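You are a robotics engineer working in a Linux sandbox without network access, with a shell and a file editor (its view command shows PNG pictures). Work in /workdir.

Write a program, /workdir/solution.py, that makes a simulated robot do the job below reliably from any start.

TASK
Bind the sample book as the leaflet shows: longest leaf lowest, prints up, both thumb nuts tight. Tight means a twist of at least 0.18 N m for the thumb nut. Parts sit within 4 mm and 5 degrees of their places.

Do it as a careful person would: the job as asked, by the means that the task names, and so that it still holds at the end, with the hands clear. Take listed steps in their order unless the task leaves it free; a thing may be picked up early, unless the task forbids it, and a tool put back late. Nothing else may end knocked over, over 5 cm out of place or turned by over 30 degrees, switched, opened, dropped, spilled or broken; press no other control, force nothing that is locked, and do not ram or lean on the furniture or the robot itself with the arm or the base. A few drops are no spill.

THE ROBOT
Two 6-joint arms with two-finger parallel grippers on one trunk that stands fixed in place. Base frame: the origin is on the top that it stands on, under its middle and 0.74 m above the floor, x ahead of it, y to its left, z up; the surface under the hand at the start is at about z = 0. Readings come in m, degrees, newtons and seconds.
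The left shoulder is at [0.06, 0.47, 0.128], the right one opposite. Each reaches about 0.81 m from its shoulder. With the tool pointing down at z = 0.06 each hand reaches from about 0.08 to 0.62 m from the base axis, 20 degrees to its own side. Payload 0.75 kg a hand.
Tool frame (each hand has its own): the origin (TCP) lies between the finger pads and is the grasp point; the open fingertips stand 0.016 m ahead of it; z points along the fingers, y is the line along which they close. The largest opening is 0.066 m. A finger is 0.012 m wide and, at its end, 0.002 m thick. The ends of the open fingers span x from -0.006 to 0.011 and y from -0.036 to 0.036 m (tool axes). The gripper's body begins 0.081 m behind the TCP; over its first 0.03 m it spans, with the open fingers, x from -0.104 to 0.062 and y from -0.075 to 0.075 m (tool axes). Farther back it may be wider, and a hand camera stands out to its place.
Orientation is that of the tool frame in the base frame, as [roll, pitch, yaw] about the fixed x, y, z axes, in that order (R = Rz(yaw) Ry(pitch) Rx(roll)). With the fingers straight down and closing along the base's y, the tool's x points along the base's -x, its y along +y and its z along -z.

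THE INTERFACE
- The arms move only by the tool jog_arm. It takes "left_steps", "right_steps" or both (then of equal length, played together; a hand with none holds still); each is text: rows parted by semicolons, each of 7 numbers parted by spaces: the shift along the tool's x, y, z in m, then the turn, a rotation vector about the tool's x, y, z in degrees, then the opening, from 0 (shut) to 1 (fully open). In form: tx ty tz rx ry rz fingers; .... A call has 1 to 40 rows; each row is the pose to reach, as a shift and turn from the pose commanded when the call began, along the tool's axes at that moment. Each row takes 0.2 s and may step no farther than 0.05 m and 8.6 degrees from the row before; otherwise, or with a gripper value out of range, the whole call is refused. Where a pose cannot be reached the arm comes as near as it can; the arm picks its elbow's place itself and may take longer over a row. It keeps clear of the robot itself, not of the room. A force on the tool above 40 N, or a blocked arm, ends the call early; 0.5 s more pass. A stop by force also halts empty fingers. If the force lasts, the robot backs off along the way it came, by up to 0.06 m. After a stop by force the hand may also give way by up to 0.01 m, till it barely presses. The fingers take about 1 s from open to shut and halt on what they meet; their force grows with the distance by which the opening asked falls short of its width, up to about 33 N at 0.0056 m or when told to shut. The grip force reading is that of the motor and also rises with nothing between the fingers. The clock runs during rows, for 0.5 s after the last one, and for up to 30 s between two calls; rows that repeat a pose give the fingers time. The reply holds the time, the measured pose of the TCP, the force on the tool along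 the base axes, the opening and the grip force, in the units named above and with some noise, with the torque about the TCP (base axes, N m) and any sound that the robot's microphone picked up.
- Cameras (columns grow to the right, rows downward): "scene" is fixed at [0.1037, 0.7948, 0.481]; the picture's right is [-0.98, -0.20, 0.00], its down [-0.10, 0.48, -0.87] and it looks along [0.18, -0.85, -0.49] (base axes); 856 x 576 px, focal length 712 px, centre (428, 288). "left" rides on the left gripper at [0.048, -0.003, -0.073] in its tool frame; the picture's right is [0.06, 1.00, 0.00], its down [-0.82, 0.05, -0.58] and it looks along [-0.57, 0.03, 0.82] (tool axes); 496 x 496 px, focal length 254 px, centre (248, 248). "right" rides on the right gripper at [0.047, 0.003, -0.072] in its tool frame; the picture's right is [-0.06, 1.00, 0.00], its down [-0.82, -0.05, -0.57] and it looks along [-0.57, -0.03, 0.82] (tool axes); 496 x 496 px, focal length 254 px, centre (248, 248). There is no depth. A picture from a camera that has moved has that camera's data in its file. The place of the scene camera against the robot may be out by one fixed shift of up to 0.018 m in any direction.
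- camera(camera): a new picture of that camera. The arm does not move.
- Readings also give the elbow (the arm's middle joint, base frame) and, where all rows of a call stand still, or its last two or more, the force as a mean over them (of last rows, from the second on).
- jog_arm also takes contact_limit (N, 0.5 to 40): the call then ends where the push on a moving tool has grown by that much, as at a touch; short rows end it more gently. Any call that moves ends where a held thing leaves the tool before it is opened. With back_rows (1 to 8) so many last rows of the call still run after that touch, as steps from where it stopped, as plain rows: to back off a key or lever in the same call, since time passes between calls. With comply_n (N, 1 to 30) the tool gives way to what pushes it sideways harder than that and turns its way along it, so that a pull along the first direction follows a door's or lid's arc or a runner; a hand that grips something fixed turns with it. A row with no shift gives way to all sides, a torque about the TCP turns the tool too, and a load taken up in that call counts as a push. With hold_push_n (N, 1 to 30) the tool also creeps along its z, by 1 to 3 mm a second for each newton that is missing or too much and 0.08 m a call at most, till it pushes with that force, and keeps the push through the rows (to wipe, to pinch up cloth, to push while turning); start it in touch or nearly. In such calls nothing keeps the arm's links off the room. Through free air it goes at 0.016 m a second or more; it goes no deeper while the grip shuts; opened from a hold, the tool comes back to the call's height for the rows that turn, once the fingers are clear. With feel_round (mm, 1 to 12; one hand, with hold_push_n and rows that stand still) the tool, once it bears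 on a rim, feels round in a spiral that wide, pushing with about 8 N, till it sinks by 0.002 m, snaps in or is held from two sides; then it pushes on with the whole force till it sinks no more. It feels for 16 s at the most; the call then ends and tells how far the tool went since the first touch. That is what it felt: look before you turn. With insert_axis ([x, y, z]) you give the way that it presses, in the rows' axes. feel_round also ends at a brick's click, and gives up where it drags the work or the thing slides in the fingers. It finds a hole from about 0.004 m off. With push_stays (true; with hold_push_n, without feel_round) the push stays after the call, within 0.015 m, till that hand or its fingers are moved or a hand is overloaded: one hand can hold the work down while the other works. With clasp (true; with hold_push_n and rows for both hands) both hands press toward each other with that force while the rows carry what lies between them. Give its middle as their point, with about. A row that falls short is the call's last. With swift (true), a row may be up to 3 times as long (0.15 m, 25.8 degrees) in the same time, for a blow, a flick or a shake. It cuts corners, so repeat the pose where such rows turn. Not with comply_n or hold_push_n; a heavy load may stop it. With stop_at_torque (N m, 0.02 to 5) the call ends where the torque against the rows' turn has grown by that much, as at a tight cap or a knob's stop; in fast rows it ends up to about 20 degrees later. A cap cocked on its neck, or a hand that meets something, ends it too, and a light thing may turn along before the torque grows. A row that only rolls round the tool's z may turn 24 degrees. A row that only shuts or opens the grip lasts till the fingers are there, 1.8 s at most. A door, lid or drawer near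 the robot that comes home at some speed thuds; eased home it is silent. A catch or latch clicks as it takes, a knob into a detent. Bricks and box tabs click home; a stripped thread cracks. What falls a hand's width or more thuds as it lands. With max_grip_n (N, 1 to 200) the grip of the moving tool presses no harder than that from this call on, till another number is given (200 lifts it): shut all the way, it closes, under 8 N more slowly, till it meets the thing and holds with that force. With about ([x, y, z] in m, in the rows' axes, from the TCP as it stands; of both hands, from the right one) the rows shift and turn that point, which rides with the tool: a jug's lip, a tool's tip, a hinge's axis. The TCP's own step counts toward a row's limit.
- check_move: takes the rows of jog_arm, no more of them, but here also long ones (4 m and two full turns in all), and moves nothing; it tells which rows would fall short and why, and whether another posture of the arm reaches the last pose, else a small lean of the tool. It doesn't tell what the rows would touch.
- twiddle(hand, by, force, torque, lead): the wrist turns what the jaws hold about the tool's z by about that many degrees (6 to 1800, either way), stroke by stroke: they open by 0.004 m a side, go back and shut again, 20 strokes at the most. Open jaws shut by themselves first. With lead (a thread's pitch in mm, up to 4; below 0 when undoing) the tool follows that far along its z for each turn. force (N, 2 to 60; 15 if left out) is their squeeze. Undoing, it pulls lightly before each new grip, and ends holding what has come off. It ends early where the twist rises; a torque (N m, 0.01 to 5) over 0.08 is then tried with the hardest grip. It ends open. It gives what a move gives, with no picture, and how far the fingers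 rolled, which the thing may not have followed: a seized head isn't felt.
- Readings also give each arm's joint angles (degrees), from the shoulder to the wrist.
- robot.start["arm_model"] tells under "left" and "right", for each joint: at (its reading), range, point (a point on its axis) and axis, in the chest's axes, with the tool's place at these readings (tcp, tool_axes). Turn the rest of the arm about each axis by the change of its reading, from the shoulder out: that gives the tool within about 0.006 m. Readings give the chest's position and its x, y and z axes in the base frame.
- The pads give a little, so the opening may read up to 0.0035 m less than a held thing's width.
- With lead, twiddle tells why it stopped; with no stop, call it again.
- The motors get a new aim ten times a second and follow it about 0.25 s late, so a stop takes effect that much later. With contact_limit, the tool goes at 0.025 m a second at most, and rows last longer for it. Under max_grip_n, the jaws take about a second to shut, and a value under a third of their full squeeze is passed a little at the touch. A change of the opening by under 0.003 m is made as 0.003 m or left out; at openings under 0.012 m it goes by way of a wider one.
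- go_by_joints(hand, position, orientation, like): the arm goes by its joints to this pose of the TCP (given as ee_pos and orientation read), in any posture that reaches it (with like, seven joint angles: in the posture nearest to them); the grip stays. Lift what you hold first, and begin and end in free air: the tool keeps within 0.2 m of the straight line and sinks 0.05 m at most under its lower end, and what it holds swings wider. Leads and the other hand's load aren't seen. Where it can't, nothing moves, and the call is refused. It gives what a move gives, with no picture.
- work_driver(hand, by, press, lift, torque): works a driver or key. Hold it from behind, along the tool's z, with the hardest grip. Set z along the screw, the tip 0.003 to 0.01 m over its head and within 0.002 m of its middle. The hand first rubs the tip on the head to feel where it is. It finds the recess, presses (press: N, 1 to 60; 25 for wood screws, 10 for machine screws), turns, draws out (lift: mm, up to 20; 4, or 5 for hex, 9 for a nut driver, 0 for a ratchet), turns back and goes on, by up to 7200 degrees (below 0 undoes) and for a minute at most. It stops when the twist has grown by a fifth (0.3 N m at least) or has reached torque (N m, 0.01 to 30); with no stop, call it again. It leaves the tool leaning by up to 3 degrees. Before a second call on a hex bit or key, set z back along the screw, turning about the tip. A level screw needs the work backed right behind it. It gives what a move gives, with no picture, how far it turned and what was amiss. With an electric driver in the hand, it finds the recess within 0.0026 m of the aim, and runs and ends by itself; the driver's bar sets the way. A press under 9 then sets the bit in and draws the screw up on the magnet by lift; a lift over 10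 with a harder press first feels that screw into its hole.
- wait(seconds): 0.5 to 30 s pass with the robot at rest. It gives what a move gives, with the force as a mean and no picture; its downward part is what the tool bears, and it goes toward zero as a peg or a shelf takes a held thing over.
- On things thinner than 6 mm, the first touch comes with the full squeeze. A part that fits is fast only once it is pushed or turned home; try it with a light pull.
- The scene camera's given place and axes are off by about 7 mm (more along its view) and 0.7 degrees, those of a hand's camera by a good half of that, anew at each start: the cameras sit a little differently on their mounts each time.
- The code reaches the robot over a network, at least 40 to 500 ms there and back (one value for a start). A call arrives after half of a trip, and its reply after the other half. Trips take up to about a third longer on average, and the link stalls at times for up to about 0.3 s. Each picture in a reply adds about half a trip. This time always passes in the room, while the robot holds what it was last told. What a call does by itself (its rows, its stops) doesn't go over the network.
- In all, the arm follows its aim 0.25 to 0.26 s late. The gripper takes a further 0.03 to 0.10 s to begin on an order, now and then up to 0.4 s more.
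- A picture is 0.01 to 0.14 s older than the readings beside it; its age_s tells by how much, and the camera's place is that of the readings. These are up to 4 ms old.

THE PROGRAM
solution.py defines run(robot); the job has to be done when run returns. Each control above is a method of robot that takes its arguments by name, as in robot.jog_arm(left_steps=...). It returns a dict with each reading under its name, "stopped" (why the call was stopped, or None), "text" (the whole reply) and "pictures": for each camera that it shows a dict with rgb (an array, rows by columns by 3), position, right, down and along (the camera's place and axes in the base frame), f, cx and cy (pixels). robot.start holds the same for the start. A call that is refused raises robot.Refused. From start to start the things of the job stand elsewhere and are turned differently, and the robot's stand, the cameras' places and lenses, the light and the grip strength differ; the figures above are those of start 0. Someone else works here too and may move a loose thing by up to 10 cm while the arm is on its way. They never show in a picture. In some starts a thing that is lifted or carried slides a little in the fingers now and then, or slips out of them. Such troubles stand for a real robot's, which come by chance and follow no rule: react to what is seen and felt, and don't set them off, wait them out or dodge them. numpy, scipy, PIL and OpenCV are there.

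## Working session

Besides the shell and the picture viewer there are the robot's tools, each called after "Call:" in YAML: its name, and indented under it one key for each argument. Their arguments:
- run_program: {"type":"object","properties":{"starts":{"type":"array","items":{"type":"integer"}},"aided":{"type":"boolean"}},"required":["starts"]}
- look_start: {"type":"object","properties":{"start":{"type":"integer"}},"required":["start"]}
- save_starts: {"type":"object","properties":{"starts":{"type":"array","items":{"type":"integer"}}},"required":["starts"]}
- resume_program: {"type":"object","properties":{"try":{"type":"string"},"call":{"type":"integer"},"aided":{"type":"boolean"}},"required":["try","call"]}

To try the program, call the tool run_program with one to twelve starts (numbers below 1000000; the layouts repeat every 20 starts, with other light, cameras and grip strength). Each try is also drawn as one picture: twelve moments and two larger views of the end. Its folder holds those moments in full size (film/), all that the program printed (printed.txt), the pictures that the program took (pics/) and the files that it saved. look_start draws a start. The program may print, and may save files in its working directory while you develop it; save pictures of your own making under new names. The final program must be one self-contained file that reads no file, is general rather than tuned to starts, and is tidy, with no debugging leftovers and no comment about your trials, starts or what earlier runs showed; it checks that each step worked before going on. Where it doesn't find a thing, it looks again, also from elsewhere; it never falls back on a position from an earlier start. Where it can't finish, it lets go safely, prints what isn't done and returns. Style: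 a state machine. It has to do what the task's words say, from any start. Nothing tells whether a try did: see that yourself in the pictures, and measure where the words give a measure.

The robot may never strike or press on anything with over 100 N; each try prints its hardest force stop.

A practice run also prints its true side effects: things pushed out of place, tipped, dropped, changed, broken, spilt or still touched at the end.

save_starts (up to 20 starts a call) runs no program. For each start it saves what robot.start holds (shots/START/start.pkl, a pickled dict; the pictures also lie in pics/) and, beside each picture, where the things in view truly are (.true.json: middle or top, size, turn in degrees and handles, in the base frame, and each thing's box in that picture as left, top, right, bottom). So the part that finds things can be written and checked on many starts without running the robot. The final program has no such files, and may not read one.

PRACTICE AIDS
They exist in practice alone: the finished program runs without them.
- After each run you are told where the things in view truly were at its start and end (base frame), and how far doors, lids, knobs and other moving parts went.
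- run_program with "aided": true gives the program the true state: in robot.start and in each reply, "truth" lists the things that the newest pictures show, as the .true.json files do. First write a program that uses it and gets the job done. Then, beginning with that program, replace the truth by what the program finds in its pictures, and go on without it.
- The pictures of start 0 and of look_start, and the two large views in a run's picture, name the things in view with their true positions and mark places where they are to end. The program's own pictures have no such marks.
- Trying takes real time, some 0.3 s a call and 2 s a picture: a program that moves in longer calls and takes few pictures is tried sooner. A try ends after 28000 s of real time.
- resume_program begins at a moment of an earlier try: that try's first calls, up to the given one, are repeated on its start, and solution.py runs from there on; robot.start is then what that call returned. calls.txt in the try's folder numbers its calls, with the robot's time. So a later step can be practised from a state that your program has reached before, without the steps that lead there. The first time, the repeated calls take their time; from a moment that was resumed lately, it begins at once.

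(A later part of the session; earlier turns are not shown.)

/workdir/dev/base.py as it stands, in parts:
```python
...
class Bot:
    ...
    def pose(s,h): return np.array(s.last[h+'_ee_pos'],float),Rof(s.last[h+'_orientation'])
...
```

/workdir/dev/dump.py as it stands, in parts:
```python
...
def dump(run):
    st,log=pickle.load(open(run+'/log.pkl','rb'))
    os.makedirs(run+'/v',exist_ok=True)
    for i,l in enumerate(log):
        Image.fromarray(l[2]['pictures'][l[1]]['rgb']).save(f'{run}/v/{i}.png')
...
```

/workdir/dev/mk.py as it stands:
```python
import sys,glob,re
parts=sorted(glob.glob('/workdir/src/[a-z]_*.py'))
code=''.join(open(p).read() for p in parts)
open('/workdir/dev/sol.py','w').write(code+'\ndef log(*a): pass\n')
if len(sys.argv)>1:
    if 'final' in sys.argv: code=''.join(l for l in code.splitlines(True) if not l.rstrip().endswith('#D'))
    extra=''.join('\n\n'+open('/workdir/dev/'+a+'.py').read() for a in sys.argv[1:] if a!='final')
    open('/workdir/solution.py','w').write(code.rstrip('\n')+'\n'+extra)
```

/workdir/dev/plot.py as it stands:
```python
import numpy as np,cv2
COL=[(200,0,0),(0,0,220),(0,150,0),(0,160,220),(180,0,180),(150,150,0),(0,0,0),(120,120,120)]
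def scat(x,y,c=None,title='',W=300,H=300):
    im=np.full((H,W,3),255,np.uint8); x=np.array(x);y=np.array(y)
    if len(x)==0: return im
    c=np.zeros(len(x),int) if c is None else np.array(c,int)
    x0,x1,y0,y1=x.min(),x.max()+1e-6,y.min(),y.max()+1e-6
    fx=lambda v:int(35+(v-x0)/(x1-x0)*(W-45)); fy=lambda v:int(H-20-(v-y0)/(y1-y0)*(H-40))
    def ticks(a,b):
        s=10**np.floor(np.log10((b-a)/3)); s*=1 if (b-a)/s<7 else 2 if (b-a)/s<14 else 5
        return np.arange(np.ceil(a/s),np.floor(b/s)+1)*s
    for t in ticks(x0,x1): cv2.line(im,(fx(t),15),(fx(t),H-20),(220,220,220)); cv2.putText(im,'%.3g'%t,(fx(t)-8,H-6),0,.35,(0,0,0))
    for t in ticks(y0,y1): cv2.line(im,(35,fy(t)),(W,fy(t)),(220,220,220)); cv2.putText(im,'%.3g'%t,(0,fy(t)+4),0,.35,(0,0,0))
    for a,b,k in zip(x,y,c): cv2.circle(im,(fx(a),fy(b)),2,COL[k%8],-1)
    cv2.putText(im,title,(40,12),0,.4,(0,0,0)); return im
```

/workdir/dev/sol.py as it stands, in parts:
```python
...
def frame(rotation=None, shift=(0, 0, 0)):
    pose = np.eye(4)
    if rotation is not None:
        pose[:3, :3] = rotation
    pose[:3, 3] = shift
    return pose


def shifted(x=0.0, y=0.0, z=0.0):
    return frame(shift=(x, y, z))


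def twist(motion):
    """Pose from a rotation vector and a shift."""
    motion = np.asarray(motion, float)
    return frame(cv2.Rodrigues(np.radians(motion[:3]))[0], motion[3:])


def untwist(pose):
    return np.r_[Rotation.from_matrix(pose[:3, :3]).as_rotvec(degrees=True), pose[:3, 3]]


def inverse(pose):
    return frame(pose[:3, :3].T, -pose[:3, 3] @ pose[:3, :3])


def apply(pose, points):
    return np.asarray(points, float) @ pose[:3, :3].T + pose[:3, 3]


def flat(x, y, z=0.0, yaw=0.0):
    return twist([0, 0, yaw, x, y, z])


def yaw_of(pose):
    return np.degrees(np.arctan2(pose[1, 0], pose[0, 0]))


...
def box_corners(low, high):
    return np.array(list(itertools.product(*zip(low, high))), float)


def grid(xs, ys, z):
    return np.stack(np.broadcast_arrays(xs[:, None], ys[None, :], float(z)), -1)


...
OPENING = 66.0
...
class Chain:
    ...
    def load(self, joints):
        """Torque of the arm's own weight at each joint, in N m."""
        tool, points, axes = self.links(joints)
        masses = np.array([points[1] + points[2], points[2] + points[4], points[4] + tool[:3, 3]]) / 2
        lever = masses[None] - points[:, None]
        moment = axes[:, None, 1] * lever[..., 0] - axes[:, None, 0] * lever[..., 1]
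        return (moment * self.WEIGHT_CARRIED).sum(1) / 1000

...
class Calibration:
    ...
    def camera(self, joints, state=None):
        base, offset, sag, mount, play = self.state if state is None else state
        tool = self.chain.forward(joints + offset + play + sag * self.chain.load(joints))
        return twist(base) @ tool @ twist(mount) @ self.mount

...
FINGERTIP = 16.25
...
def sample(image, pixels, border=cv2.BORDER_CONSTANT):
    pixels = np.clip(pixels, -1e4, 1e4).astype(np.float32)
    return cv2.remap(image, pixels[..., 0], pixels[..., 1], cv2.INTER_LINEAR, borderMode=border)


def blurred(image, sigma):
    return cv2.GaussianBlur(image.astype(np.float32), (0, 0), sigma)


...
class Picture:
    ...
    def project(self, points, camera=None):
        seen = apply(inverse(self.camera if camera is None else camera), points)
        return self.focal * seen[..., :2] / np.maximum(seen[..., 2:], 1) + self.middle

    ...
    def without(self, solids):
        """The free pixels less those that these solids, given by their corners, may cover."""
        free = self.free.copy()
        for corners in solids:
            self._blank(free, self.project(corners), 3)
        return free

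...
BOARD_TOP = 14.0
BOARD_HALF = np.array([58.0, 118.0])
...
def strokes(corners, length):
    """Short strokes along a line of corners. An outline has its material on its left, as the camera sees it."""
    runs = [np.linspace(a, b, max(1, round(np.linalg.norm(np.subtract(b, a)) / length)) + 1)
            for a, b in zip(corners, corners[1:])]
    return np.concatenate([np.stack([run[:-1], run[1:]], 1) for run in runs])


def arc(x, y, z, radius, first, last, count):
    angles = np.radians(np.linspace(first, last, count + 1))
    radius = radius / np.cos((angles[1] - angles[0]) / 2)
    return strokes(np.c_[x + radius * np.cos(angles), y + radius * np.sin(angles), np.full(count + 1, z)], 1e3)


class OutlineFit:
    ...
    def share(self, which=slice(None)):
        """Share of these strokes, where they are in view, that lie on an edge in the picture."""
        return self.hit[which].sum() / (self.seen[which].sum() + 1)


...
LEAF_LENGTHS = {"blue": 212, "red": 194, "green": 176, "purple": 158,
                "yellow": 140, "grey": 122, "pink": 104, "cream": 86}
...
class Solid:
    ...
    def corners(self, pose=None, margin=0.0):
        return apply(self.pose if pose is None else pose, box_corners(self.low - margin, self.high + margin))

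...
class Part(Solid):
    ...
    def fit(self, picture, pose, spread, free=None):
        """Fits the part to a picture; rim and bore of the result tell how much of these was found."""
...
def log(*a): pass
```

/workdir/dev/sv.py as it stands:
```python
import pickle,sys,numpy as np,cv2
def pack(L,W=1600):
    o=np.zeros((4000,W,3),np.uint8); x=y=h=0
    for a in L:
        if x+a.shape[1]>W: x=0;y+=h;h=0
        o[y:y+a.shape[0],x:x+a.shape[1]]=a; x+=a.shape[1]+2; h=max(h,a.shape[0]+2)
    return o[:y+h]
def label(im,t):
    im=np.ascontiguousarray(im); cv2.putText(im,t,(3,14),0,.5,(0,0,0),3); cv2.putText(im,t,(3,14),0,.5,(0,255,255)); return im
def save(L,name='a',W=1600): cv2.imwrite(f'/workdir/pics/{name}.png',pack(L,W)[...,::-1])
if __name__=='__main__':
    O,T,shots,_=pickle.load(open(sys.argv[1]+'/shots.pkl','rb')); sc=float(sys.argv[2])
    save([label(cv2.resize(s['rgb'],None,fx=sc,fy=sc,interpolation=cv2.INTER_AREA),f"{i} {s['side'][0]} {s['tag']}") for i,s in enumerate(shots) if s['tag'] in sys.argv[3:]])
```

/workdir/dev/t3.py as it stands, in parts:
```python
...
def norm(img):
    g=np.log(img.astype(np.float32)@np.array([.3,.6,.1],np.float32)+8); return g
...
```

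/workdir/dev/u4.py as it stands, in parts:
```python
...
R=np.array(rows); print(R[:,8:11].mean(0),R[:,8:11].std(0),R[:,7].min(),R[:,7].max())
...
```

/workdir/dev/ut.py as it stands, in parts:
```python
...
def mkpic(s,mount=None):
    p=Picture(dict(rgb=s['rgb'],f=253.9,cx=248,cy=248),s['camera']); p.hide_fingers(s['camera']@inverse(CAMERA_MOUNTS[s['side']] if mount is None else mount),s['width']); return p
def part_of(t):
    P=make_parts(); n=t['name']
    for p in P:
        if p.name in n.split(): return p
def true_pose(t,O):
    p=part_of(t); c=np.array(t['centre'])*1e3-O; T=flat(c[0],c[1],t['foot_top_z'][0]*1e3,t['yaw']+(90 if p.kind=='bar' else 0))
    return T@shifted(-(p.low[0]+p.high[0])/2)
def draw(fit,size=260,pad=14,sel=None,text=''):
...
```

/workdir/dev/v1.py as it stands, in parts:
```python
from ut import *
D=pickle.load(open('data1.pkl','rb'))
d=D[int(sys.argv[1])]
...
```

```bash
cd /workdir/dev; python3 - <<'E'
import glob,re,numpy as np
for f in sorted(glob.glob('../runs/01[04]*/log.txt')):
    st=''; out=[]; n=0
    for l in open(f):
        if l.startswith('=='): st=l.split()[1]; call=l.split()[3]; n+=st=='grip'
        if l.startswith('   fit') and st in('grip','put_on','put_down'):
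            v=np.array(l[l.index('[')+1:l.index(']')].split(),float)
            if np.abs(v[:3]).max()>2.5 or np.abs(v[3:]).max()>2.2: out.append((st,call,l.split()[1],v.round(1).tolist()))
    print(f[8:-8],n,out)
E
cat > v2.py <<'E'
from ut import *
D=pickle.load(open('data1.pkl','rb')); L=[]
def patch(p,T,x):
    g=grid(np.arange(x-12,x+12,.3),np.arange(-28,28,.3),3); return sample(p.rgb,p.project(apply(T,g)),).clip(0,255).astype(np.uint8)
for name in LEAF_LENGTHS:
    n=0;m=0
    for d in D[::2]:
        t=[t for t in d['T'] if t['name'].startswith(name)][0]; part=part_of(t); T=true_pose(t,d['O'])
        for tag in('hover','survey'):
            for s in d['shots']:
                if s['tag']!=tag or (tag=='hover' and s['extra']['name']!=t['name']): continue
                p=mkpic(s)
                if (sample(p.free,p.project(part.corners(T))[None])>.99).mean()<(.5 if tag=='hover' else .9) or np.linalg.norm(p.camera[:2,3]-T[:2,3])>150: continue
                f=part.fit(p,T,[.7,.7,3,4,4,3]); L.append(label(patch(p,f.pose,0),'%.2f'%f.bore)); break
    L.append(np.zeros((80,1500,3),np.uint8)[:1])
save(L,W=1530)
E
python3 v2.py
```

```text
010_start1 13 [('put_on', '143', 'yellow', [-0.0, -5.2, -0.1, -0.3, -0.0, 4.4]), ('put_on', '217', 'cream', [0.1, 3.1, -0.3, -0.3, -0.3, -3.1])]
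014_start12 5 [('put_on', '38', 'blue', [-0.2, -3.0, 0.1, -0.1, 0.1, 2.3]), ('put_on', '88', 'green', [-0.1, -2.8, -0.0, 0.1, 0.0, 2.3])]
014_start13 9 [('put_on', '172', 'grey', [0.2, -3.9, -0.1, 0.1, -0.1, 2.9])]
014_start16 7 [('put_on', '176', 'grey', [0.4, -3.4, 0.0, 0.1, -0.1, 2.9])]
014_start2 15 [('grip', '301', 'bar', [-0.4, -0.6, -0.1, 1.4, 0.0, -2.6]), ('put_down', '339', 'nut', [0.4, 4.0, 0.0, -0.9, 0.1, 0.0]), ('grip', '355', 'nut', [0.1, -0.9, 0.0, -2.4, -0.1, 2.4])]
014_start3 5 []
014_start6 3 []
014_start7 7 []
014_start9 6 []
```

View /workdir/pics/a.png

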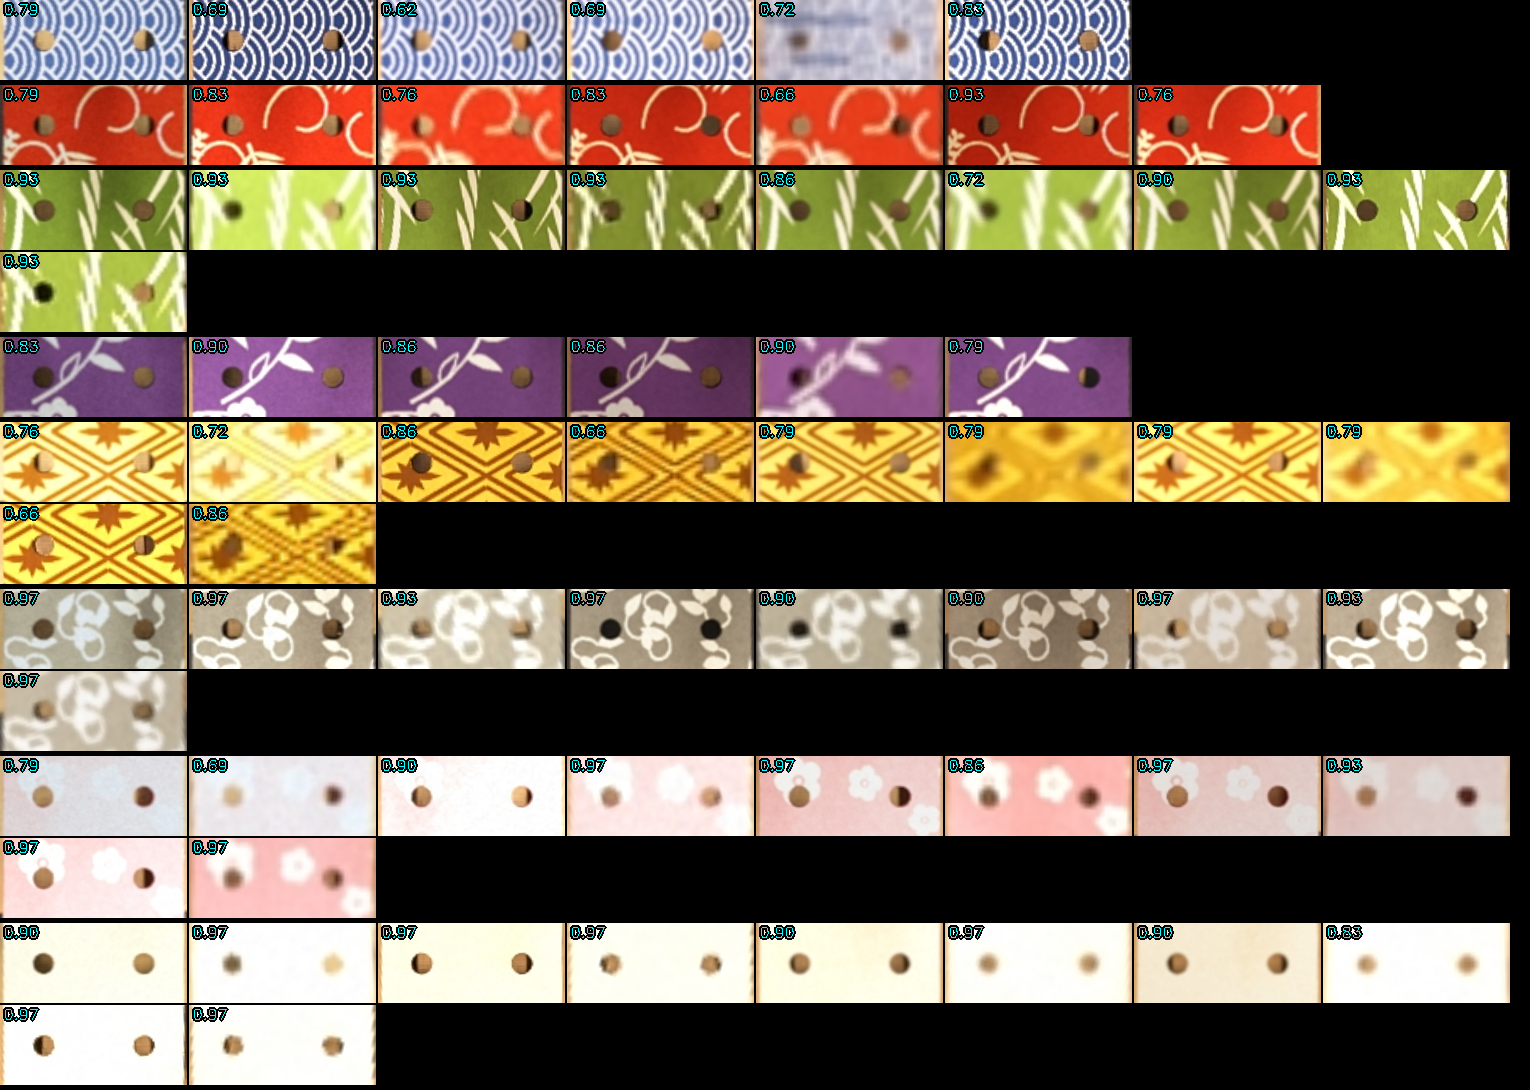

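```bash
cd /workdir/dev; cat > v3.py <<'E'
exec(open('u4.py').read().split('cols=')[0])
c=R[:,1:4]/R[:,1:4].sum(1,keepdims=True); UV=np.c_[c[:,0]-c[:,1],(c[:,0]+c[:,1])/2-c[:,2]]
for i,n in enumerate(names):
    x=UV[R[:,0]==i]; m=x.mean(0); w,V=np.linalg.eigh(np.cov(x.T)); t=(x-m)@V[:,1]; r=R[R[:,0]==i]
    print(n,len(x),[tuple((m+V[:,1]*k).round(3).tolist()) for k in np.percentile(t,[1,99])],'across %.3f'%np.abs((x-m)@V[:,0]).max(),'bright',np.percentile(r[:,1:4].max(1)/r[:,7],[0,50,100]))
# hole statistics
def foreign(p,part,T):
    face=part.face(2); face=face[face[:,0]>-35]
    col=lambda P:sample(p.smooth,p.project(apply(T,P))[None])[0]
    own=col(face); out=[]
    for x,y,r in part.holes:
        g=grid(np.arange(-1.5,1.6,1.5),np.arange(-1.5,1.6,1.5),3).reshape(-1,3)+[x,y,0]
        h=col(g); out.append(np.mean(np.sort(np.linalg.norm(h[:,None]-own,axis=2),1)[:,5]/(h.mean(1)+60)))
    return np.mean(np.minimum(out,.2))
import collections
S=collections.defaultdict(list)
for d in D:
  for t in d['T']:
    part=part_of(t)
    if part is None or part.kind!='leaf': continue
    T=true_pose(t,d['O']); F=flat(part.low[0]+part.high[0],0,0,180)
    for s in d['shots']:
        if s['tag'] not in('hover','survey','first') or (s['tag']=='hover' and s['extra']['name']!=t['name']): continue
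        p=mkpic(s)
        if (sample(p.free,p.project(part.corners(T))[None])>.99).mean()<(.5 if s['tag']=='hover' else .9) or np.linalg.norm(p.camera[:2,3]-T[:2,3])>300: continue
        f=part.fit(p,T,[.7,.7,3,4,4,3]); g=part.fit(p,f.pose@F,[.3,.3,.3,.5,.5,.5])
        S[part.name,s['tag']=='hover'].append((f.bore,g.bore,foreign(p,part,f.pose),foreign(p,part,f.pose@F),f.rim))
for k in sorted(S):
    x=np.array(S[k]); print(k,len(x),'bore true min %.2f false max %.2f | foreign true min %.3f med %.3f false max %.3f med %.3f | wrong %d %d rim %.2f'%(x[:,0].min(),x[:,1].max(),x[:,2].min(),np.median(x[:,2]),x[:,3].max(),np.median(x[:,3]),(x[:,0]<=x[:,1]).sum(),(x[:,2]<=x[:,3]).sum(),x[:,4].min()))
E
export OMP_NUM_THREADS=1 OPENBLAS_NUM_THREADS=1; python3 mk.py; time python3 v3.py
```

```text
[1.13 1.   0.87] [0.02 0.01 0.02] 59.66666793823242 124.0
blue 58 [(-0.018, -0.049), (0.004, -0.018)] across 0.013 bright [1.92 2.33 3.09]
red 52 [(0.365, 0.277), (0.166, 0.151)] across 0.019 bright [2.12 2.9  3.61]
green 55 [(-0.017, 0.119), (-0.027, 0.198)] across 0.013 bright [2.04 2.46 3.15]
purple 57 [(0.106, -0.021), (0.068, -0.057)] across 0.018 bright [1.74 2.33 2.71]
yellow 70 [(0.012, 0.175), (0.139, 0.394)] across 0.041 bright [2.19 2.62 3.48]
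grey 46 [(-0.002, 0.015), (0.03, 0.06)] across 0.006 bright [1.99 2.63 3.19]
pink 66 [(0.113, 0.073), (-0.01, -0.004)] across 0.009 bright [2.05 3.   3.77]
cream 51 [(0.0, 0.003), (0.025, 0.066)] across 0.008 bright [2.25 2.84 3.74]
bar 54 [(0.224, 0.252), (0.081, 0.168)] across 0.017 bright [2.04 2.74 3.31]
nut 110 [(-0.035, 0.023), (0.158, 0.323)] across 0.056 bright [1.51 2.6  3.8 ]
collar 106 [(-0.018, 0.02), (0.072, 0.198)] across 0.025 bright [1.97 2.82 3.79]
wood 117 [(0.125, 0.204), (0.008, 0.1)] across 0.022 bright [2.03 2.78 3.41]
board 61 [(0.181, 0.238), (0.085, 0.182)] across 0.011 bright [1.79 2.44 2.93]
('blue', False) 20 bore true min 0.45 false max 0.69 | foreign true min 0.123 med 0.200 false max 0.024 med 0.010 | wrong 1 0 rim 0.77
('blue', True) 9 bore true min 0.59 false max 0.79 | foreign true min 0.200 med 0.200 false max 0.029 med 0.021 | wrong 2 0 rim 0.69
('cream', False) 33 bore true min 0.72 false max 0.24 | foreign true min 0.102 med 0.200 false max 0.005 med 0.002 | wrong 0 0 rim 0.91
('cream', True) 9 bore true min 0.90 false max 0.17 | foreign true min 0.200 med 0.200 false max 0.010 med 0.006 | wrong 0 0 rim 0.97
('green', False) 20 bore true min 0.48 false max 0.41 | foreign true min 0.129 med 0.200 false max 0.022 med 0.017 | wrong 0 0 rim 0.74
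('green', True) 9 bore true min 0.79 false max 0.31 | foreign true min 0.191 med 0.200 false max 0.027 med 0.018 | wrong 0 0 rim 0.79
('grey', False) 22 bore true min 0.76 false max 0.59 | foreign true min 0.091 med 0.200 false max 0.010 med 0.007 | wrong 0 0 rim 0.72
('grey', True) 9 bore true min 0.90 false max 0.45 | foreign true min 0.200 med 0.200 false max 0.016 med 0.014 | wrong 0 0 rim 0.83
('pink', False) 41 bore true min 0.69 false max 0.10 | foreign true min 0.200 med 0.200 false max 0.006 med 0.003 | wrong 0 0 rim 0.89
('pink', True) 9 bore true min 0.79 false max 0.07 | foreign true min 0.200 med 0.200 false max 0.012 med 0.008 | wrong 0 0 rim 0.93
('purple', False) 14 bore true min 0.69 false max 0.38 | foreign true min 0.118 med 0.200 false max 0.022 med 0.015 | wrong 0 0 rim 0.85
('purple', True) 9 bore true min 0.76 false max 0.24 | foreign true min 0.200 med 0.200 false max 0.025 med 0.021 | wrong 0 0 rim 0.93
('red', False) 22 bore true min 0.55 false max 0.59 | foreign true min 0.070 med 0.200 false max 0.044 med 0.038 | wrong 0 0 rim 0.79
('red', True) 9 bore true min 0.72 false max 0.62 | foreign true min 0.200 med 0.200 false max 0.047 med 0.044 | wrong 0 0 rim 0.90
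('yellow', False) 34 bore true min 0.41 false max 0.83 | foreign true min 0.043 med 0.174 false max 0.028 med 0.016 | wrong 8 0 rim 0.74
('yellow', True) 9 bore true min 0.66 false max 0.59 | foreign true min 0.155 med 0.200 false max 0.035 med 0.024 | wrong 0 0 rim 0.74
real	0m39.297s
user	0m38.477s
sys	0m0.762s
```

```bash
cd /workdir; cat > src/e_scene.py <<'E'
# ---------------------------------------------------------------- the things of the job

POST_LINE, POST_X, PIN_X = -92.0, 43.0, 15.0
POST_TOP, PIN_TOP = 56.6, 45.0
LEAF_LENGTHS = {"blue": 212, "red": 194, "green": 176, "purple": 158,
                "yellow": 140, "grey": 122, "pink": 104, "cream": 86}
RAIL_TOP = 14.0

# The mean hue of each face (red less green, yellow less blue) lies on a line from glare to shade.
HUES = {"blue": [(-.018, -.049), (.004, -.018)], "red": [(.15, .14), (.4, .3)], "green": [(-.017, .11), (-.027, .23)],
        "purple": [(.068, -.057), (.115, -.015)], "yellow": [(.03, .22), (.16, .43)], "grey": [(0, .015), (.03, .06)],
        "pink": [(-.01, -.004), (.12, .078)], "cream": [(0, 0), (.025, .066)], "bar": [(.08, .168), (.26, .275)],
        "nut": [(-.035, .023), (.2, .39)], "collar": [(-.018, .02), (.12, .26)]}


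def hue_distance(rgb, name):
    red, green, blue = np.moveaxis(rgb / (rgb.sum(-1, keepdims=True) + 1e-3), -1, 0)
    first, last = np.array(HUES[name], np.float32)
    hue, line = np.stack([red - green, (red + green) / 2 - blue], -1) - first, last - first
    return np.linalg.norm(hue - np.clip(hue @ line / (line @ line), 0, 1)[..., None] * line, axis=-1)


class Solid:
    """A box, given by two corners in its own frame, or the upright cylinder within it."""

    def __init__(self, pose, low, high, cylinder=False):
        self.pose, self.low, self.high, self.round = pose, np.array(low, float), np.array(high, float), cylinder

    def corners(self, pose=None, margin=0.0):
        return apply(self.pose if pose is None else pose, box_corners(self.low - margin, self.high + margin))

    def distance(self, points):
        local = apply(inverse(self.pose), points)
        gap = np.maximum(self.low - local, local - self.high)
        if self.round:
            gap[..., :2] = np.stack([np.hypot(local[..., 0], local[..., 1]) - self.high[0], gap[..., 0] - 1e3], -1)
        return np.linalg.norm(np.maximum(gap, 0), axis=-1) + np.minimum(gap.max(-1), 0)


class Part(Solid):
    """A loose part. Its origin lies in its underside, midway between its holes (x, y, radius)."""

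    def __init__(self, kind, name, low, high, holes, seat):
        super().__init__(None, low, high, cylinder=kind in ("collar", "nut"))
        self.kind, self.name, self.holes, self.seat = kind, name, holes, seat
        self.height, self.width = self.high[2], 2 * self.high[1]
        self.middle = (self.low + self.high) / 2
        self.gape = min(OPENING, self.width + 20)
        self.entry = PIN_TOP if kind == "leaf" else POST_TOP
        self.placed = False

    def __str__(self):
        return f"{self.name} leaf" if self.kind == "leaf" else self.name

    def reversed(self, pose):
        """The pose with the ends changed over."""
        return pose @ flat(2 * self.middle[0], 0, 0, 180)

    def hull(self):
        """Points round the edges of both faces."""
        rim = self.outline((100, 0, 100))[0][::4, 0]
        return np.r_[rim, rim * [1, 1, 0]]

    def outline(self, eye):
        """Strokes round the top face, round its holes and, of a round part, along its side as seen from eye."""
        (x0, y0, _), (x1, y1, top) = self.low, self.high
        holes = np.concatenate([arc(x, y, top, r, 360, 0, 20 if self.round else 14) for x, y, r in self.holes])
        if not self.round:
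            rim = strokes([(x0, y0, top), (x1, y0, top), (x1, y1, top), (x0, y1, top), (x0, y0, top)], 3)
            return rim, holes, np.empty((0, 2, 3))
        bearing = np.degrees(np.arctan2(eye[1], eye[0]))
        half = np.degrees(np.arccos(min(x1 / np.hypot(*eye[:2]), .99)))
        foot = arc(0, 0, 0, x1, bearing - half, bearing + half, 14)
        up = [0, 0, top]
        side = [strokes([foot[0, 0] + up, foot[0, 0]], 2.5), foot, strokes([foot[-1, 1], foot[-1, 1] + up], 2.5)]
        return arc(0, 0, top, x1, 0, 360, 40), holes, np.concatenate(side)

    @functools.cached_property
    def face(self):
        """Points of the top face, well away from its edges."""
        step, margin = (1, 1.5) if self.round else (2, 2.5)
        xs, ys = (np.arange(a + margin, b - margin + .01, step) for a, b in zip(self.low[:2], self.high[:2]))
        points = grid(xs, ys, self.height).reshape(-1, 3)
        keep = np.hypot(*points[:, :2].T) < (self.high[0] - margin if self.round else np.inf)
        for x, y, radius in self.holes:
            keep &= np.hypot(*(points[:, :2] - [x, y]).T) > radius + margin
        return points[keep]


class Sighting(OutlineFit):
    """A part fitted to a picture, with measures (0 to 1) of how well it fits."""

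    def __init__(self, part, picture, pose, spread, free=None):
        rim, holes, side = part.outline(apply(inverse(pose), picture.camera[:3, 3]))
        spread = np.array(spread) * [1, 1, .01 if part.round else 1, 1, 1, 1]
        super().__init__(picture, picture.free if free is None else free, np.concatenate([rim, holes, side]),
                         part.face, pose, spread)
        self.part = part
        self.rim, self.bore = self.share(slice(len(rim))), self.share(slice(len(rim), len(rim) + len(holes)))
        self.in_view = self.seen[:len(rim) + len(holes)].mean()
        heading = (rim[:, 1] - rim[:, 0])[:, 1]
        self.ends = min(self.share(np.flatnonzero(sign * heading > .7 * heading.max())) for sign in (1, -1))
        colours = self._colours(self.pose, part.face)
        self.hue = float(np.exp(-(hue_distance(colours.mean(0), part.name) / .04) ** 2)) if len(colours) else 0.0
        self.pierced = self.pierced_at(self.pose)

    def _colours(self, pose, points):
        pixels = self.picture.project(apply(pose, points))[None]
        return sample(self.picture.smooth, pixels)[sample(self.free, pixels) > .99]

    def pierced_at(self, pose):
        """How foreign to the face the colours are that show where its holes would be at this pose."""
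        own = self._colours(pose, self.part.face[np.abs(self.part.face[:, 0]) < 55])
        span = np.array([-1.5, 0, 1.5])
        strangeness = []
        for x, y, _ in self.part.holes:
            inside = self._colours(pose, grid(x + span, y + span, self.part.height).reshape(-1, 3))
            if len(inside) and len(own) > 10:
                nearest = np.sort(np.linalg.norm(inside[:, None] - own, axis=2), 1)[:, 5]
                strangeness.append(min(1, 5 * np.mean(nearest / (inside.mean(1) + 60))))
        return float(np.mean(strangeness)) if strangeness else 0.0


def make_parts():
    """All loose parts, in the order in which they go on."""
    pins = [(0, y, 3.3) for y in (-PIN_X, PIN_X)]
    bar_holes = [(-POST_X, 0, 4.8), (-PIN_X, 0, 3.8), (PIN_X, 0, 3.8), (POST_X, 0, 4.8)]

    def seat(x, z, yaw=0):
        return flat(x, POST_LINE, BOARD_TOP + z, yaw)

    return [*(Part("leaf", colour, (14 - length, -27, 0), (14, 27, 3), pins, seat(0, 3 * k, -90))
              for k, (colour, length) in enumerate(LEAF_LENGTHS.items())),
            *(Part("collar", "collar", (-10, -10, 0), (10, 10, 25), [(0, 0, 4.45)], seat(x, 0))
              for x in (POST_X, -POST_X)),
            Part("bar", "bar", (-56, -12, 0), (56, 12, 10), bar_holes, seat(0, 25)),
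            *(Part("nut", "nut", (-13.85, -13.85, 0), (13.85, 13.85, 14), [(0, 0, 4.1)], seat(x, 35))
              for x in (POST_X, -POST_X))]


@functools.lru_cache(64)
def hand_points(opening):
    """Points on the fingers and the body of a hand, in the tool frame."""
    fingers = [(x, sign * (opening / 2 + y), FINGERTIP - up) for up in (0, 5, 10, 17, 25, 35, 48, 62, 78)
               for x in np.linspace(-1.4 - .37 * up, 8.6 + .2 * up, 3) for y in (.1 * up, 2.4 + .41 * up)
               for sign in (-1, 1)]
    body = [(x, y, z) for x in (-106, -60, -15, 30, 64) for y in (-76, -25, 25, 76) for z in (-80, -115)]
    camera = list(itertools.product((40, 85), (-30, 30), (-58, -100)))
    upper = list(itertools.product((-122, -70, -20, 35, 90), (-76, -25, 25, 76), (-140, -190)))
    return np.array(fingers + body + camera + upper)


class Scene:
    """What is known of the things on the table."""

    def __init__(self):
        self.parts = make_parts()
        self.posts = [Solid(shifted(x, POST_LINE), (-r, -r, BOARD_TOP), (r, r, top), cylinder=True)
                      for reach, r, top in ((POST_X, 4, POST_TOP), (PIN_X, 2.5, PIN_TOP)) for x in (-reach, reach)]
        self.book = [Solid(np.eye(4), (-x, -y, 0), (x, y, z))
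                     for x, y, z in ((58, 118, BOARD_TOP), (72, 90, 10), (40, 132, 10))]
        self.trunk, self.leaflet = [], []

    def lying(self, but=None):
        return [part for part in self.parts if part.pose is not None and part is not but]

    def clearance(self, points, but=None, floor=True):
        """Least distance of the points from the table and all that stands on it."""
        low = points[points[:, 2] < POST_TOP + 40]
        gaps = [points[:, 2].min() if floor else 40]
        gaps += [solid.distance(points).min() for solid in self.trunk + self.leaflet]
        if len(low):
            gaps += [solid.distance(low).min() for solid in self.book + self.posts + self.lying(but)]
        return min(gaps)


E
cat > src/f_find.py <<'E'
# ---------------------------------------------------------------- finding things


def correlate(image, kernel):
    return cv2.filter2D(np.float32(image), -1, np.float32(kernel), borderType=cv2.BORDER_CONSTANT)


def peaks(score, count, least, apart):
    """Cells of the highest scores, at least so many cells apart."""
    score, found = score.copy(), []
    while len(found) < count and score.max() > least:
        found.append(np.unravel_index(score.argmax(), score.shape))
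        cv2.circle(score, (int(found[-1][1]), int(found[-1][0])), int(apart), 0, -1)
    return found


class TopView:
    """A picture laid flat on the level z, round about the camera."""

    def __init__(self, picture, free, z, cell, reach=1.1):
        x, y, height = picture.camera[:3, 3]
        span = np.arange(-reach * height, reach * height, cell)
        self.points, self.cell = grid(x + span, y + span, z), cell
        pixels = picture.project(self.points)
        self.free = np.float32(sample(free, pixels) > .99)
        self.rgb = sample(blurred(picture.rgb, max(.4, .4 * cell * picture.focal / height)), pixels)
        colours = picture.rgb[picture.free > 0]
        grey = colours[(colours.max(1) < 1.45 * colours.min(1)) & (np.abs(colours.mean(1) - 100) < 58)]
        self.table = np.median(grey.mean(1)) if len(grey) else 90.0

    def offsets(self, reach):
        span = np.arange(-(reach // self.cell), reach // self.cell + 1) * self.cell
        return grid(span, span, 0)

    def mean(self, image, mask):
        """Mean of the image under the mask at each place, and the share of the mask that is in view."""
        seen = correlate(self.free, mask / mask.sum())
        return correlate(image * self.free, mask / mask.sum()) / (seen + .05), seen

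    def bright(self, rgb):
        """How surely these colours are not the bare table's."""
        return np.clip(rgb.max(-1) / self.table * 2.5 - 3.2, 0, 1)

    def oblongs(self, part, count):
        """Poses at which a patch of a flat part's colour has that part's shape."""
        rgb = blurred(self.rgb, (3.5 if part.kind == "leaf" else 1.5) / self.cell)
        like = self.bright(rgb) * np.exp(-(hue_distance(rgb, part.name) / .045) ** 2) * self.free
        half = (part.high - part.middle)[:2]
        if like.sum() * self.cell ** 2 < half.prod():
            return []
        offsets, yaws, scores = self.offsets(np.hypot(*half) + 12), range(0, 180, 5), []
        for yaw in yaws:
            beyond = (np.abs(apply(flat(0, 0, 0, -yaw), offsets)[..., :2]) - half) / self.cell
            inside = np.clip(.5 - beyond.max(-1), 0, 1)
            sides, ends = (np.clip(4 - beyond.max(-1), 0, 1) * np.clip(beyond[..., k], 0, 1) for k in (1, 0))
            scores.append(correlate(like, inside / inside.sum() - .4 * sides / sides.sum() - .4 * ends / ends.sum()))
        best = np.argmax(scores, 0)
        return [flat(*self.points[cell], yaws[best[cell]]) @ shifted(-part.middle[0], 0, -part.height)
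                for cell in peaks(np.max(scores, 0), count, .25, 25 / self.cell)]

    def rings(self, part, count):
        """Poses at which there is a round part's bright ring about a dark hole."""
        outer, inner = part.high[0], part.holes[0][2]
        offsets = self.offsets(outer + 6)
        radius = np.linalg.norm(offsets, axis=-1)
        level = np.log(self.rgb.max(-1) + 20)
        face = np.abs(radius - (outer + inner) / 2) < (outer - inner) / 2 - 1
        ring, seen = self.mean(level, face)
        rough = np.sqrt(np.maximum(self.mean(level ** 2, face)[0] / 1.05 - ring ** 2 / seen.clip(.1), 0))
        hole, around = (self.mean(level, mask)[0] for mask in (radius < inner - 1, np.abs(radius - outer - 3) < 2))
        score = (np.minimum(ring - hole, np.abs(ring - around)) - .5 * rough) * (seen > .95)
        return [flat(*self.points[cell]) @ shifted(z=-part.height) for cell in peaks(score, count, .05, 12 / self.cell)]


def find_leaflet(pictures):
    """The sloping leaflet as a solid, from the front edge of its white sheet; none if it was not seen."""
    edge = []
    for picture in pictures:
        view = TopView(picture, picture.free, 0, 4, reach=1.5)
        paper = (view.rgb.min(-1) > 1.45 * view.table) & (view.rgb.max(-1) < 1.3 * view.rgb.min(-1)) & (view.free > 0)
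        labels, count = ndimage.label(ndimage.binary_opening(paper, iterations=1))
        sizes = np.bincount(labels.ravel(), minlength=count + 1) * view.cell ** 2
        edge.append(view.points[(labels > 0) & (sizes[labels] > 14000)][:, :2])
    edge = np.concatenate(edge)
    edge = edge[edge[:, 0] > BOARD_HALF[0] + 90]
    if len(edge) < 500:
        return []
    rows = np.unique(edge[:, 1] // 10)
    front = np.array([(edge[edge[:, 1] // 10 == row, 0].min(), 10 * row + 5) for row in rows])
    lines = [(x, y, slope) for x, y in front for slope in np.linspace(-.12, .12, 25)]
    on_line = [np.abs(front[:, 0] - x - slope * (front[:, 1] - y)) < 5 for x, y, slope in lines]
    front = front[max(on_line, key=np.sum)]
    slope, offset = np.polyfit(front[:, 1], front[:, 0], 1)
    y, half = (front[0, 1] + front[-1, 1]) / 2, (front[-1, 1] - front[0, 1]) / 2
    half = max(half, 420 - half) + 5
    pose = flat(offset + slope * y, y, 0, -np.degrees(np.arctan(slope))) @ twist([0, 32, 0, 0, 0, 0])
    return [Solid(pose, (0, -half, 0), (150, half, 320))]


def sight(picture, free, parts):
    """Sightings of these parts in a picture, each with its worth."""
    views = functools.cache(lambda z, cell: TopView(picture, free, z, cell))
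    found = []
    for part in {part.name: part for part in parts}.values():
        if part.round:
            guesses = views(part.height, 1.0).rings(part, 4)
        elif part.kind == "leaf":
            guesses = views(RAIL_TOP + part.height, 3.0).oblongs(part, 2)
        else:
            guesses = views(part.height, 2.0).oblongs(part, 2)
        for guess in guesses:
            seen = Sighting(part, picture, guess, (1, 1, 3, 3, 3, 4), free)
            if part.kind == "leaf" and seen.pierced_at(part.reversed(seen.pose)) > seen.pierced:
                seen = Sighting(part, picture, part.reversed(seen.pose), (1, 1, 1, 1, 1, 2), free)
            seen.worth = seen.rim * seen.in_view * np.sqrt(seen.ends * seen.hue * seen.pierced)
            found.append(seen)
    return found


E
git -C /workdir status >/dev/null 2>&1; mv src/f_plan.py src/g_plan.py; cd dev; cat > v4.py <<'E'
from ut import *
D=pickle.load(open('data1.pkl','rb')); P=make_parts(); rows=[]
for d in D:
    t0=time.time(); pics=[mkpic(s) for s in d['shots'] if s['tag'] in('first','survey')]
    lf=find_leaflet(pics); t=[t for t in d['T'] if 'leaflet' in t['name']][0]; c=np.array(t['centre'])*1e3-d['O']
    print(d['name'],'leaflet err',lf[0].pose[:2,3]-apply(flat(c[0],c[1],0,t['yaw']+90),[-t['size'][1]*500,0,0])[:2],'%.1f'%(yaw_of(lf[0].pose)-t['yaw']-90),lf[0].high[1],end=' ')
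    for i,p in enumerate(pics):
        for s in sight(p,p.without([l.corners() for l in lf]),P):
            e=[(np.linalg.norm((true_pose(t,d['O'])-s.pose)[:2,3]),k) for k,t in enumerate(d['T']) if part_of(t) is not None and part_of(t).name==s.part.name]
            e,k=min(e) if e else (999,-1)
            rows.append(dict(d=d['name'],i=i,name=s.part.name,k=k,e=e,pose=s.pose,worth=s.worth,m=(s.rim,s.in_view,s.ends,s.hue,s.pierced,s.bore,s.contrast),im=draw(s,130,text='%s %.2f'%(s.part.name[:3],s.worth)),err=untwist(inverse(true_pose(d['T'][k],d['O']))@s.pose)))
    print('%.0fs'%(time.time()-t0))
pickle.dump(rows,open('v4.pkl','wb'))
E
cat > v5.py <<'E'
from ut import *
import collections
rows=pickle.load(open('v4.pkl','rb')); D=pickle.load(open('data1.pkl','rb'))
for n in HUES:
    best=[]; cnt=[]; err=[]
    for d in D:
        for k,t in enumerate(d['T']):
            if part_of(t) is not None and part_of(t).name==n:
                r=[r for r in rows if r['d']==d['name'] and r['k']==k and r['name']==n and r['e']<8]; best.append(max([x['worth'] for x in r],default=0)); cnt.append(sum(x['worth']>.3 for x in r))
                if r: err.append(np.abs(max(r,key=lambda x:x['worth'])['err']))
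    bad=sorted([r['worth'] for r in rows if r['name']==n and r['e']>=8],reverse=True)[:4]
    print(n,'best true',np.sort(best)[:4],'views',min(cnt),np.median(cnt),'false',np.array(bad),'maxerr',np.max(err,0))
bad=sorted([r for r in rows if r['e']>=8],key=lambda r:-r['worth'])[:36]
save([r['im'] for r in bad])
E
python3 mk.py; export OMP_NUM_THREADS=1 OPENBLAS_NUM_THREADS=1; time python3 v4.py; python3 v5.py
```

```text
t2 leaflet err [ 5.98 -2.37] -0.5 225.0 39s
21 leaflet err [6.32 0.63] 0.3 215.0 33s
23 leaflet err [  8.58 -18.68] 0.3 230.0 35s
25 leaflet err [6.42 0.63] 0.1 215.0 33s
27 leaflet err [6.69 4.37] -0.2 215.0 33s
29 leaflet err [ 5.74 -0.73] 0.8 215.0 34s
30 leaflet err [5.73 3.68] -0.5 220.0 34s
31 leaflet err [  8.54 -28.63] -0.4 240.0 34s
33 leaflet err [6.79 1.  ] -0.4 215.0 37s
blue best true [0.62 0.63 0.71 0.73] views 2 4.0 false [0.4  0.36 0.34 0.32] maxerr [0.35 0.73 0.36 4.   2.01 5.99]
red best true [0.6  0.62 0.7  0.74] views 2 4.0 false [0.13 0.13 0.12 0.12] maxerr [0.92 0.86 0.46 2.63 2.23 6.58]
green best true [0.72 0.72 0.73 0.78] views 1 4.0 false [0.18 0.16 0.14 0.13] maxerr [0.57 0.32 0.46 3.5  1.03 2.06]
purple best true [0.65 0.67 0.72 0.76] views 1 4.0 false [0.16 0.13 0.13 0.12] maxerr [0.53 0.82 0.46 1.83 1.77 3.55]
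yellow best true [0.54 0.58 0.59 0.68] views 2 5.0 false [0.48 0.41 0.36 0.32] maxerr [0.52 0.9  0.25 2.79 0.97 2.65]
grey best true [0.61 0.78 0.8  0.88] views 2 4.0 false [0.53 0.5  0.39 0.39] maxerr [0.48 0.51 0.6  6.94 1.33 8.28]
pink best true [0.77 0.93 0.96 0.96] views 4 5.0 false [0.64 0.59 0.58 0.57] maxerr [0.27 0.5  0.51 1.52 1.78 1.19]
cream best true [0.81 0.96 0.96 0.96] views 3 4.0 false [0.52 0.49 0.47 0.46] maxerr [0.2  0.41 0.39 4.98 1.4  4.44]
bar best true [0.84 0.93 0.93 0.93] views 1 3.0 false [0.2  0.15 0.14 0.14] maxerr [  0.72   0.75 179.95   1.09   2.04   1.4 ]
nut best true [0.48 0.71 0.79 0.8 ] views 1 5.5 false [0.3  0.29 0.25 0.24] maxerr [  0.24   0.31 174.     2.26   2.8    0.63]
collar best true [0.   0.81 0.86 0.9 ] views 0 4.5 false [0.31 0.23 0.22 0.22] maxerr [  0.56   0.55 169.     2.88   2.31   0.76]
real	5m13.597s
user	5m13.278s
sys	0m1.240s
```

View /workdir/pics/a.png

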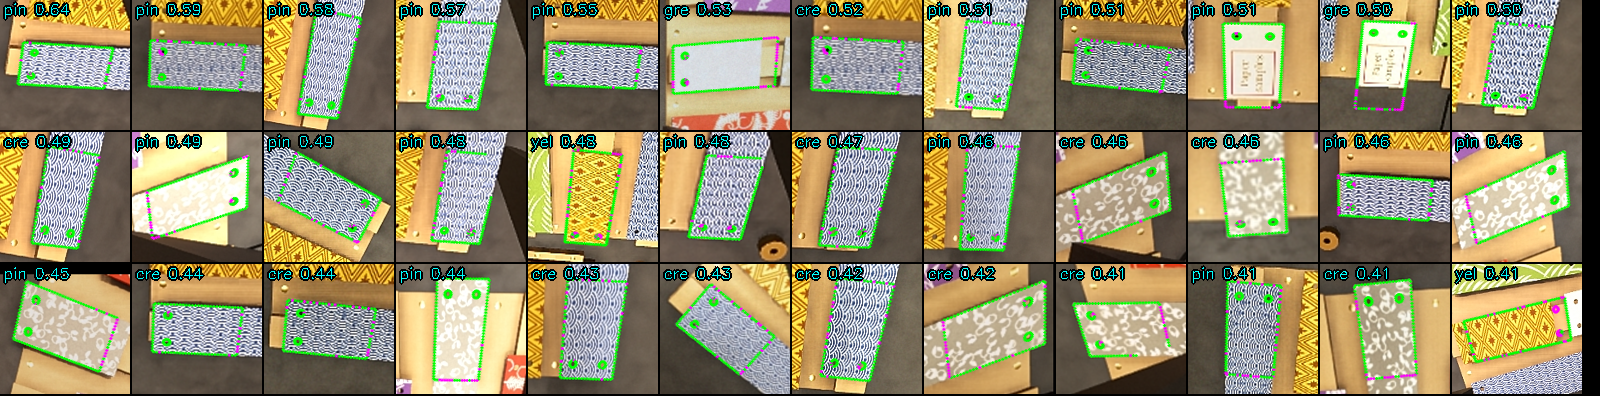

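```bash
cd /workdir; python3 - <<'E'
p='/workdir/src/e_scene.py'; s=open(p).read()
old=s[s.index("        heading = (rim[:, 1]"):s.index("        colours = self._colours(self.pose, part.face)")]
s=s.replace(old,'''        self.ends = 1.0 if part.round else min(self._step_at(part.low[0], -1), self._step_at(part.high[0], 1))
''')
s=s.replace('''    def pierced_at(self, pose):''','''    def _step_at(self, x, outward):
        """How plainly the colour changes across an end."""
        across = np.arange(self.part.low[1] + 2, self.part.high[1] - 1)
        inside, outside = (self._colours(self.pose, grid(x + outward * depths, across, self.part.height).reshape(-1, 3))
                           for depths in (np.arange(-6, -1), np.arange(2, 6)))
        if min(len(inside), len(outside)) < 30:
            return .5
        inside, outside = inside.mean(0) + 20, outside.mean(0) + 20
        change = np.log(inside / outside)
        return float(min(1, max(abs(change.mean()) / .5, np.ptp(change) / .22)) ** 2)

    def pierced_at(self, pose):''')
open(p,'w').write(s)
E
cd dev; python3 mk.py; cat > v6.py <<'E'
from ut import *
rows=pickle.load(open('v4.pkl','rb')); D={d['name']:d for d in pickle.load(open('data1.pkl','rb'))}; P={p.name:p for p in make_parts()}; cache={}
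for r in rows:
    if r['worth']>.2 and not P[r['name']].round:
        key=(r['d'],r['i'])
        if key not in cache: cache={key:mkpic([s for s in D[r['d']]['shots'] if s['tag'] in('first','survey')][r['i']])}
        s=Sighting.__new__(Sighting); s.picture=cache[key]; s.free=s.picture.free; s.pose=r['pose']; s.part=part=P[r['name']]
        ends=min(s._step_at(part.low[0], -1), s._step_at(part.high[0], 1)); m=r['m']; r['worth']=m[0]*m[1]*np.sqrt(ends*m[3]*m[4]); r['im']=label(r['im'],'          %.2f'%r['worth'])
pickle.dump(rows,open('v4.pkl','wb'))
for d in D.values():
    for k,t in enumerate(d['T']):
        if 'collar' in t['name'] or 'nut' in t['name']:
            b=max([r['worth'] for r in rows if r['d']==d['name'] and r['k']==k and r['e']<8],default=0)
            if b<.6:
                print(d['name'],t['name'],t['centre'],b); T=true_pose(t,d['O'])
                for i,s in enumerate([s for s in d['shots'] if s['tag'] in('first','survey')]):
                    p=mkpic(s); f=(sample(p.free,p.project(apply(T,part_of(t).face))[None])>.99).mean()
                    if f>.3: print('  ',i,'%.1f'%f,np.linalg.norm(p.camera[:2,3]-T[:2,3]).round(),end='')
                print()
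E
export OMP_NUM_THREADS=1 OPENBLAS_NUM_THREADS=1; python3 v6.py; python3 v5.py | cut -c1-100
```

```text
21 spacer collar [0.058, -0.267, 0.012] 0
   0 1.0 484.0   4 1.0 719.0   6 0.3 214.0   8 0.4 180.0   11 0.4 275.0
27 thumb nut [0.568, 0.282, 0.007] 0.4783370734602677
   2 1.0 382.0   3 1.0 233.0   10 1.0 763.0
blue best true [0.75 0.8  0.82 0.82] views 2 4.0 false [0.2  0.2  0.19 0.18] maxerr [0.42 0.73 0.35 
red best true [0.7  0.72 0.72 0.79] views 2 4.0 false [0.13 0.13 0.12 0.12] maxerr [0.73 0.86 0.46 2
green best true [0.77 0.77 0.79 0.81] views 1 5.0 false [0.18 0.16 0.14 0.13] maxerr [0.57 0.56 0.46
purple best true [0.76 0.79 0.81 0.87] views 1 4.0 false [0.16 0.13 0.13 0.12] maxerr [0.53 0.82 0.5
yellow best true [0.75 0.76 0.82 0.82] views 2 5.0 false [0.58 0.43 0.28 0.24] maxerr [0.52 0.9  0.2
grey best true [0.89 0.91 0.93 0.94] views 2 4.0 false [0.5  0.44 0.4  0.39] maxerr [0.48 0.51 0.6  
pink best true [0.93 0.98 0.98 0.99] views 4 5.0 false [0.61 0.46 0.34 0.31] maxerr [0.27 0.5  0.51 
cream best true [0.95 0.99 0.99 0.99] views 3 4.0 false [0.43 0.32 0.2  0.19] maxerr [0.2  0.41 0.39
bar best true [0.92 0.98 0.98 0.99] views 1 3.0 false [0.2  0.15 0.14 0.14] maxerr [  0.72   0.75 17
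nut best true [0.48 0.71 0.79 0.8 ] views 1 5.5 false [0.3  0.29 0.25 0.24] maxerr [  0.24   0.31 17
collar best true [0.   0.81 0.86 0.9 ] views 0 4.5 false [0.31 0.23 0.22 0.22] maxerr [  0.56   0.55
```

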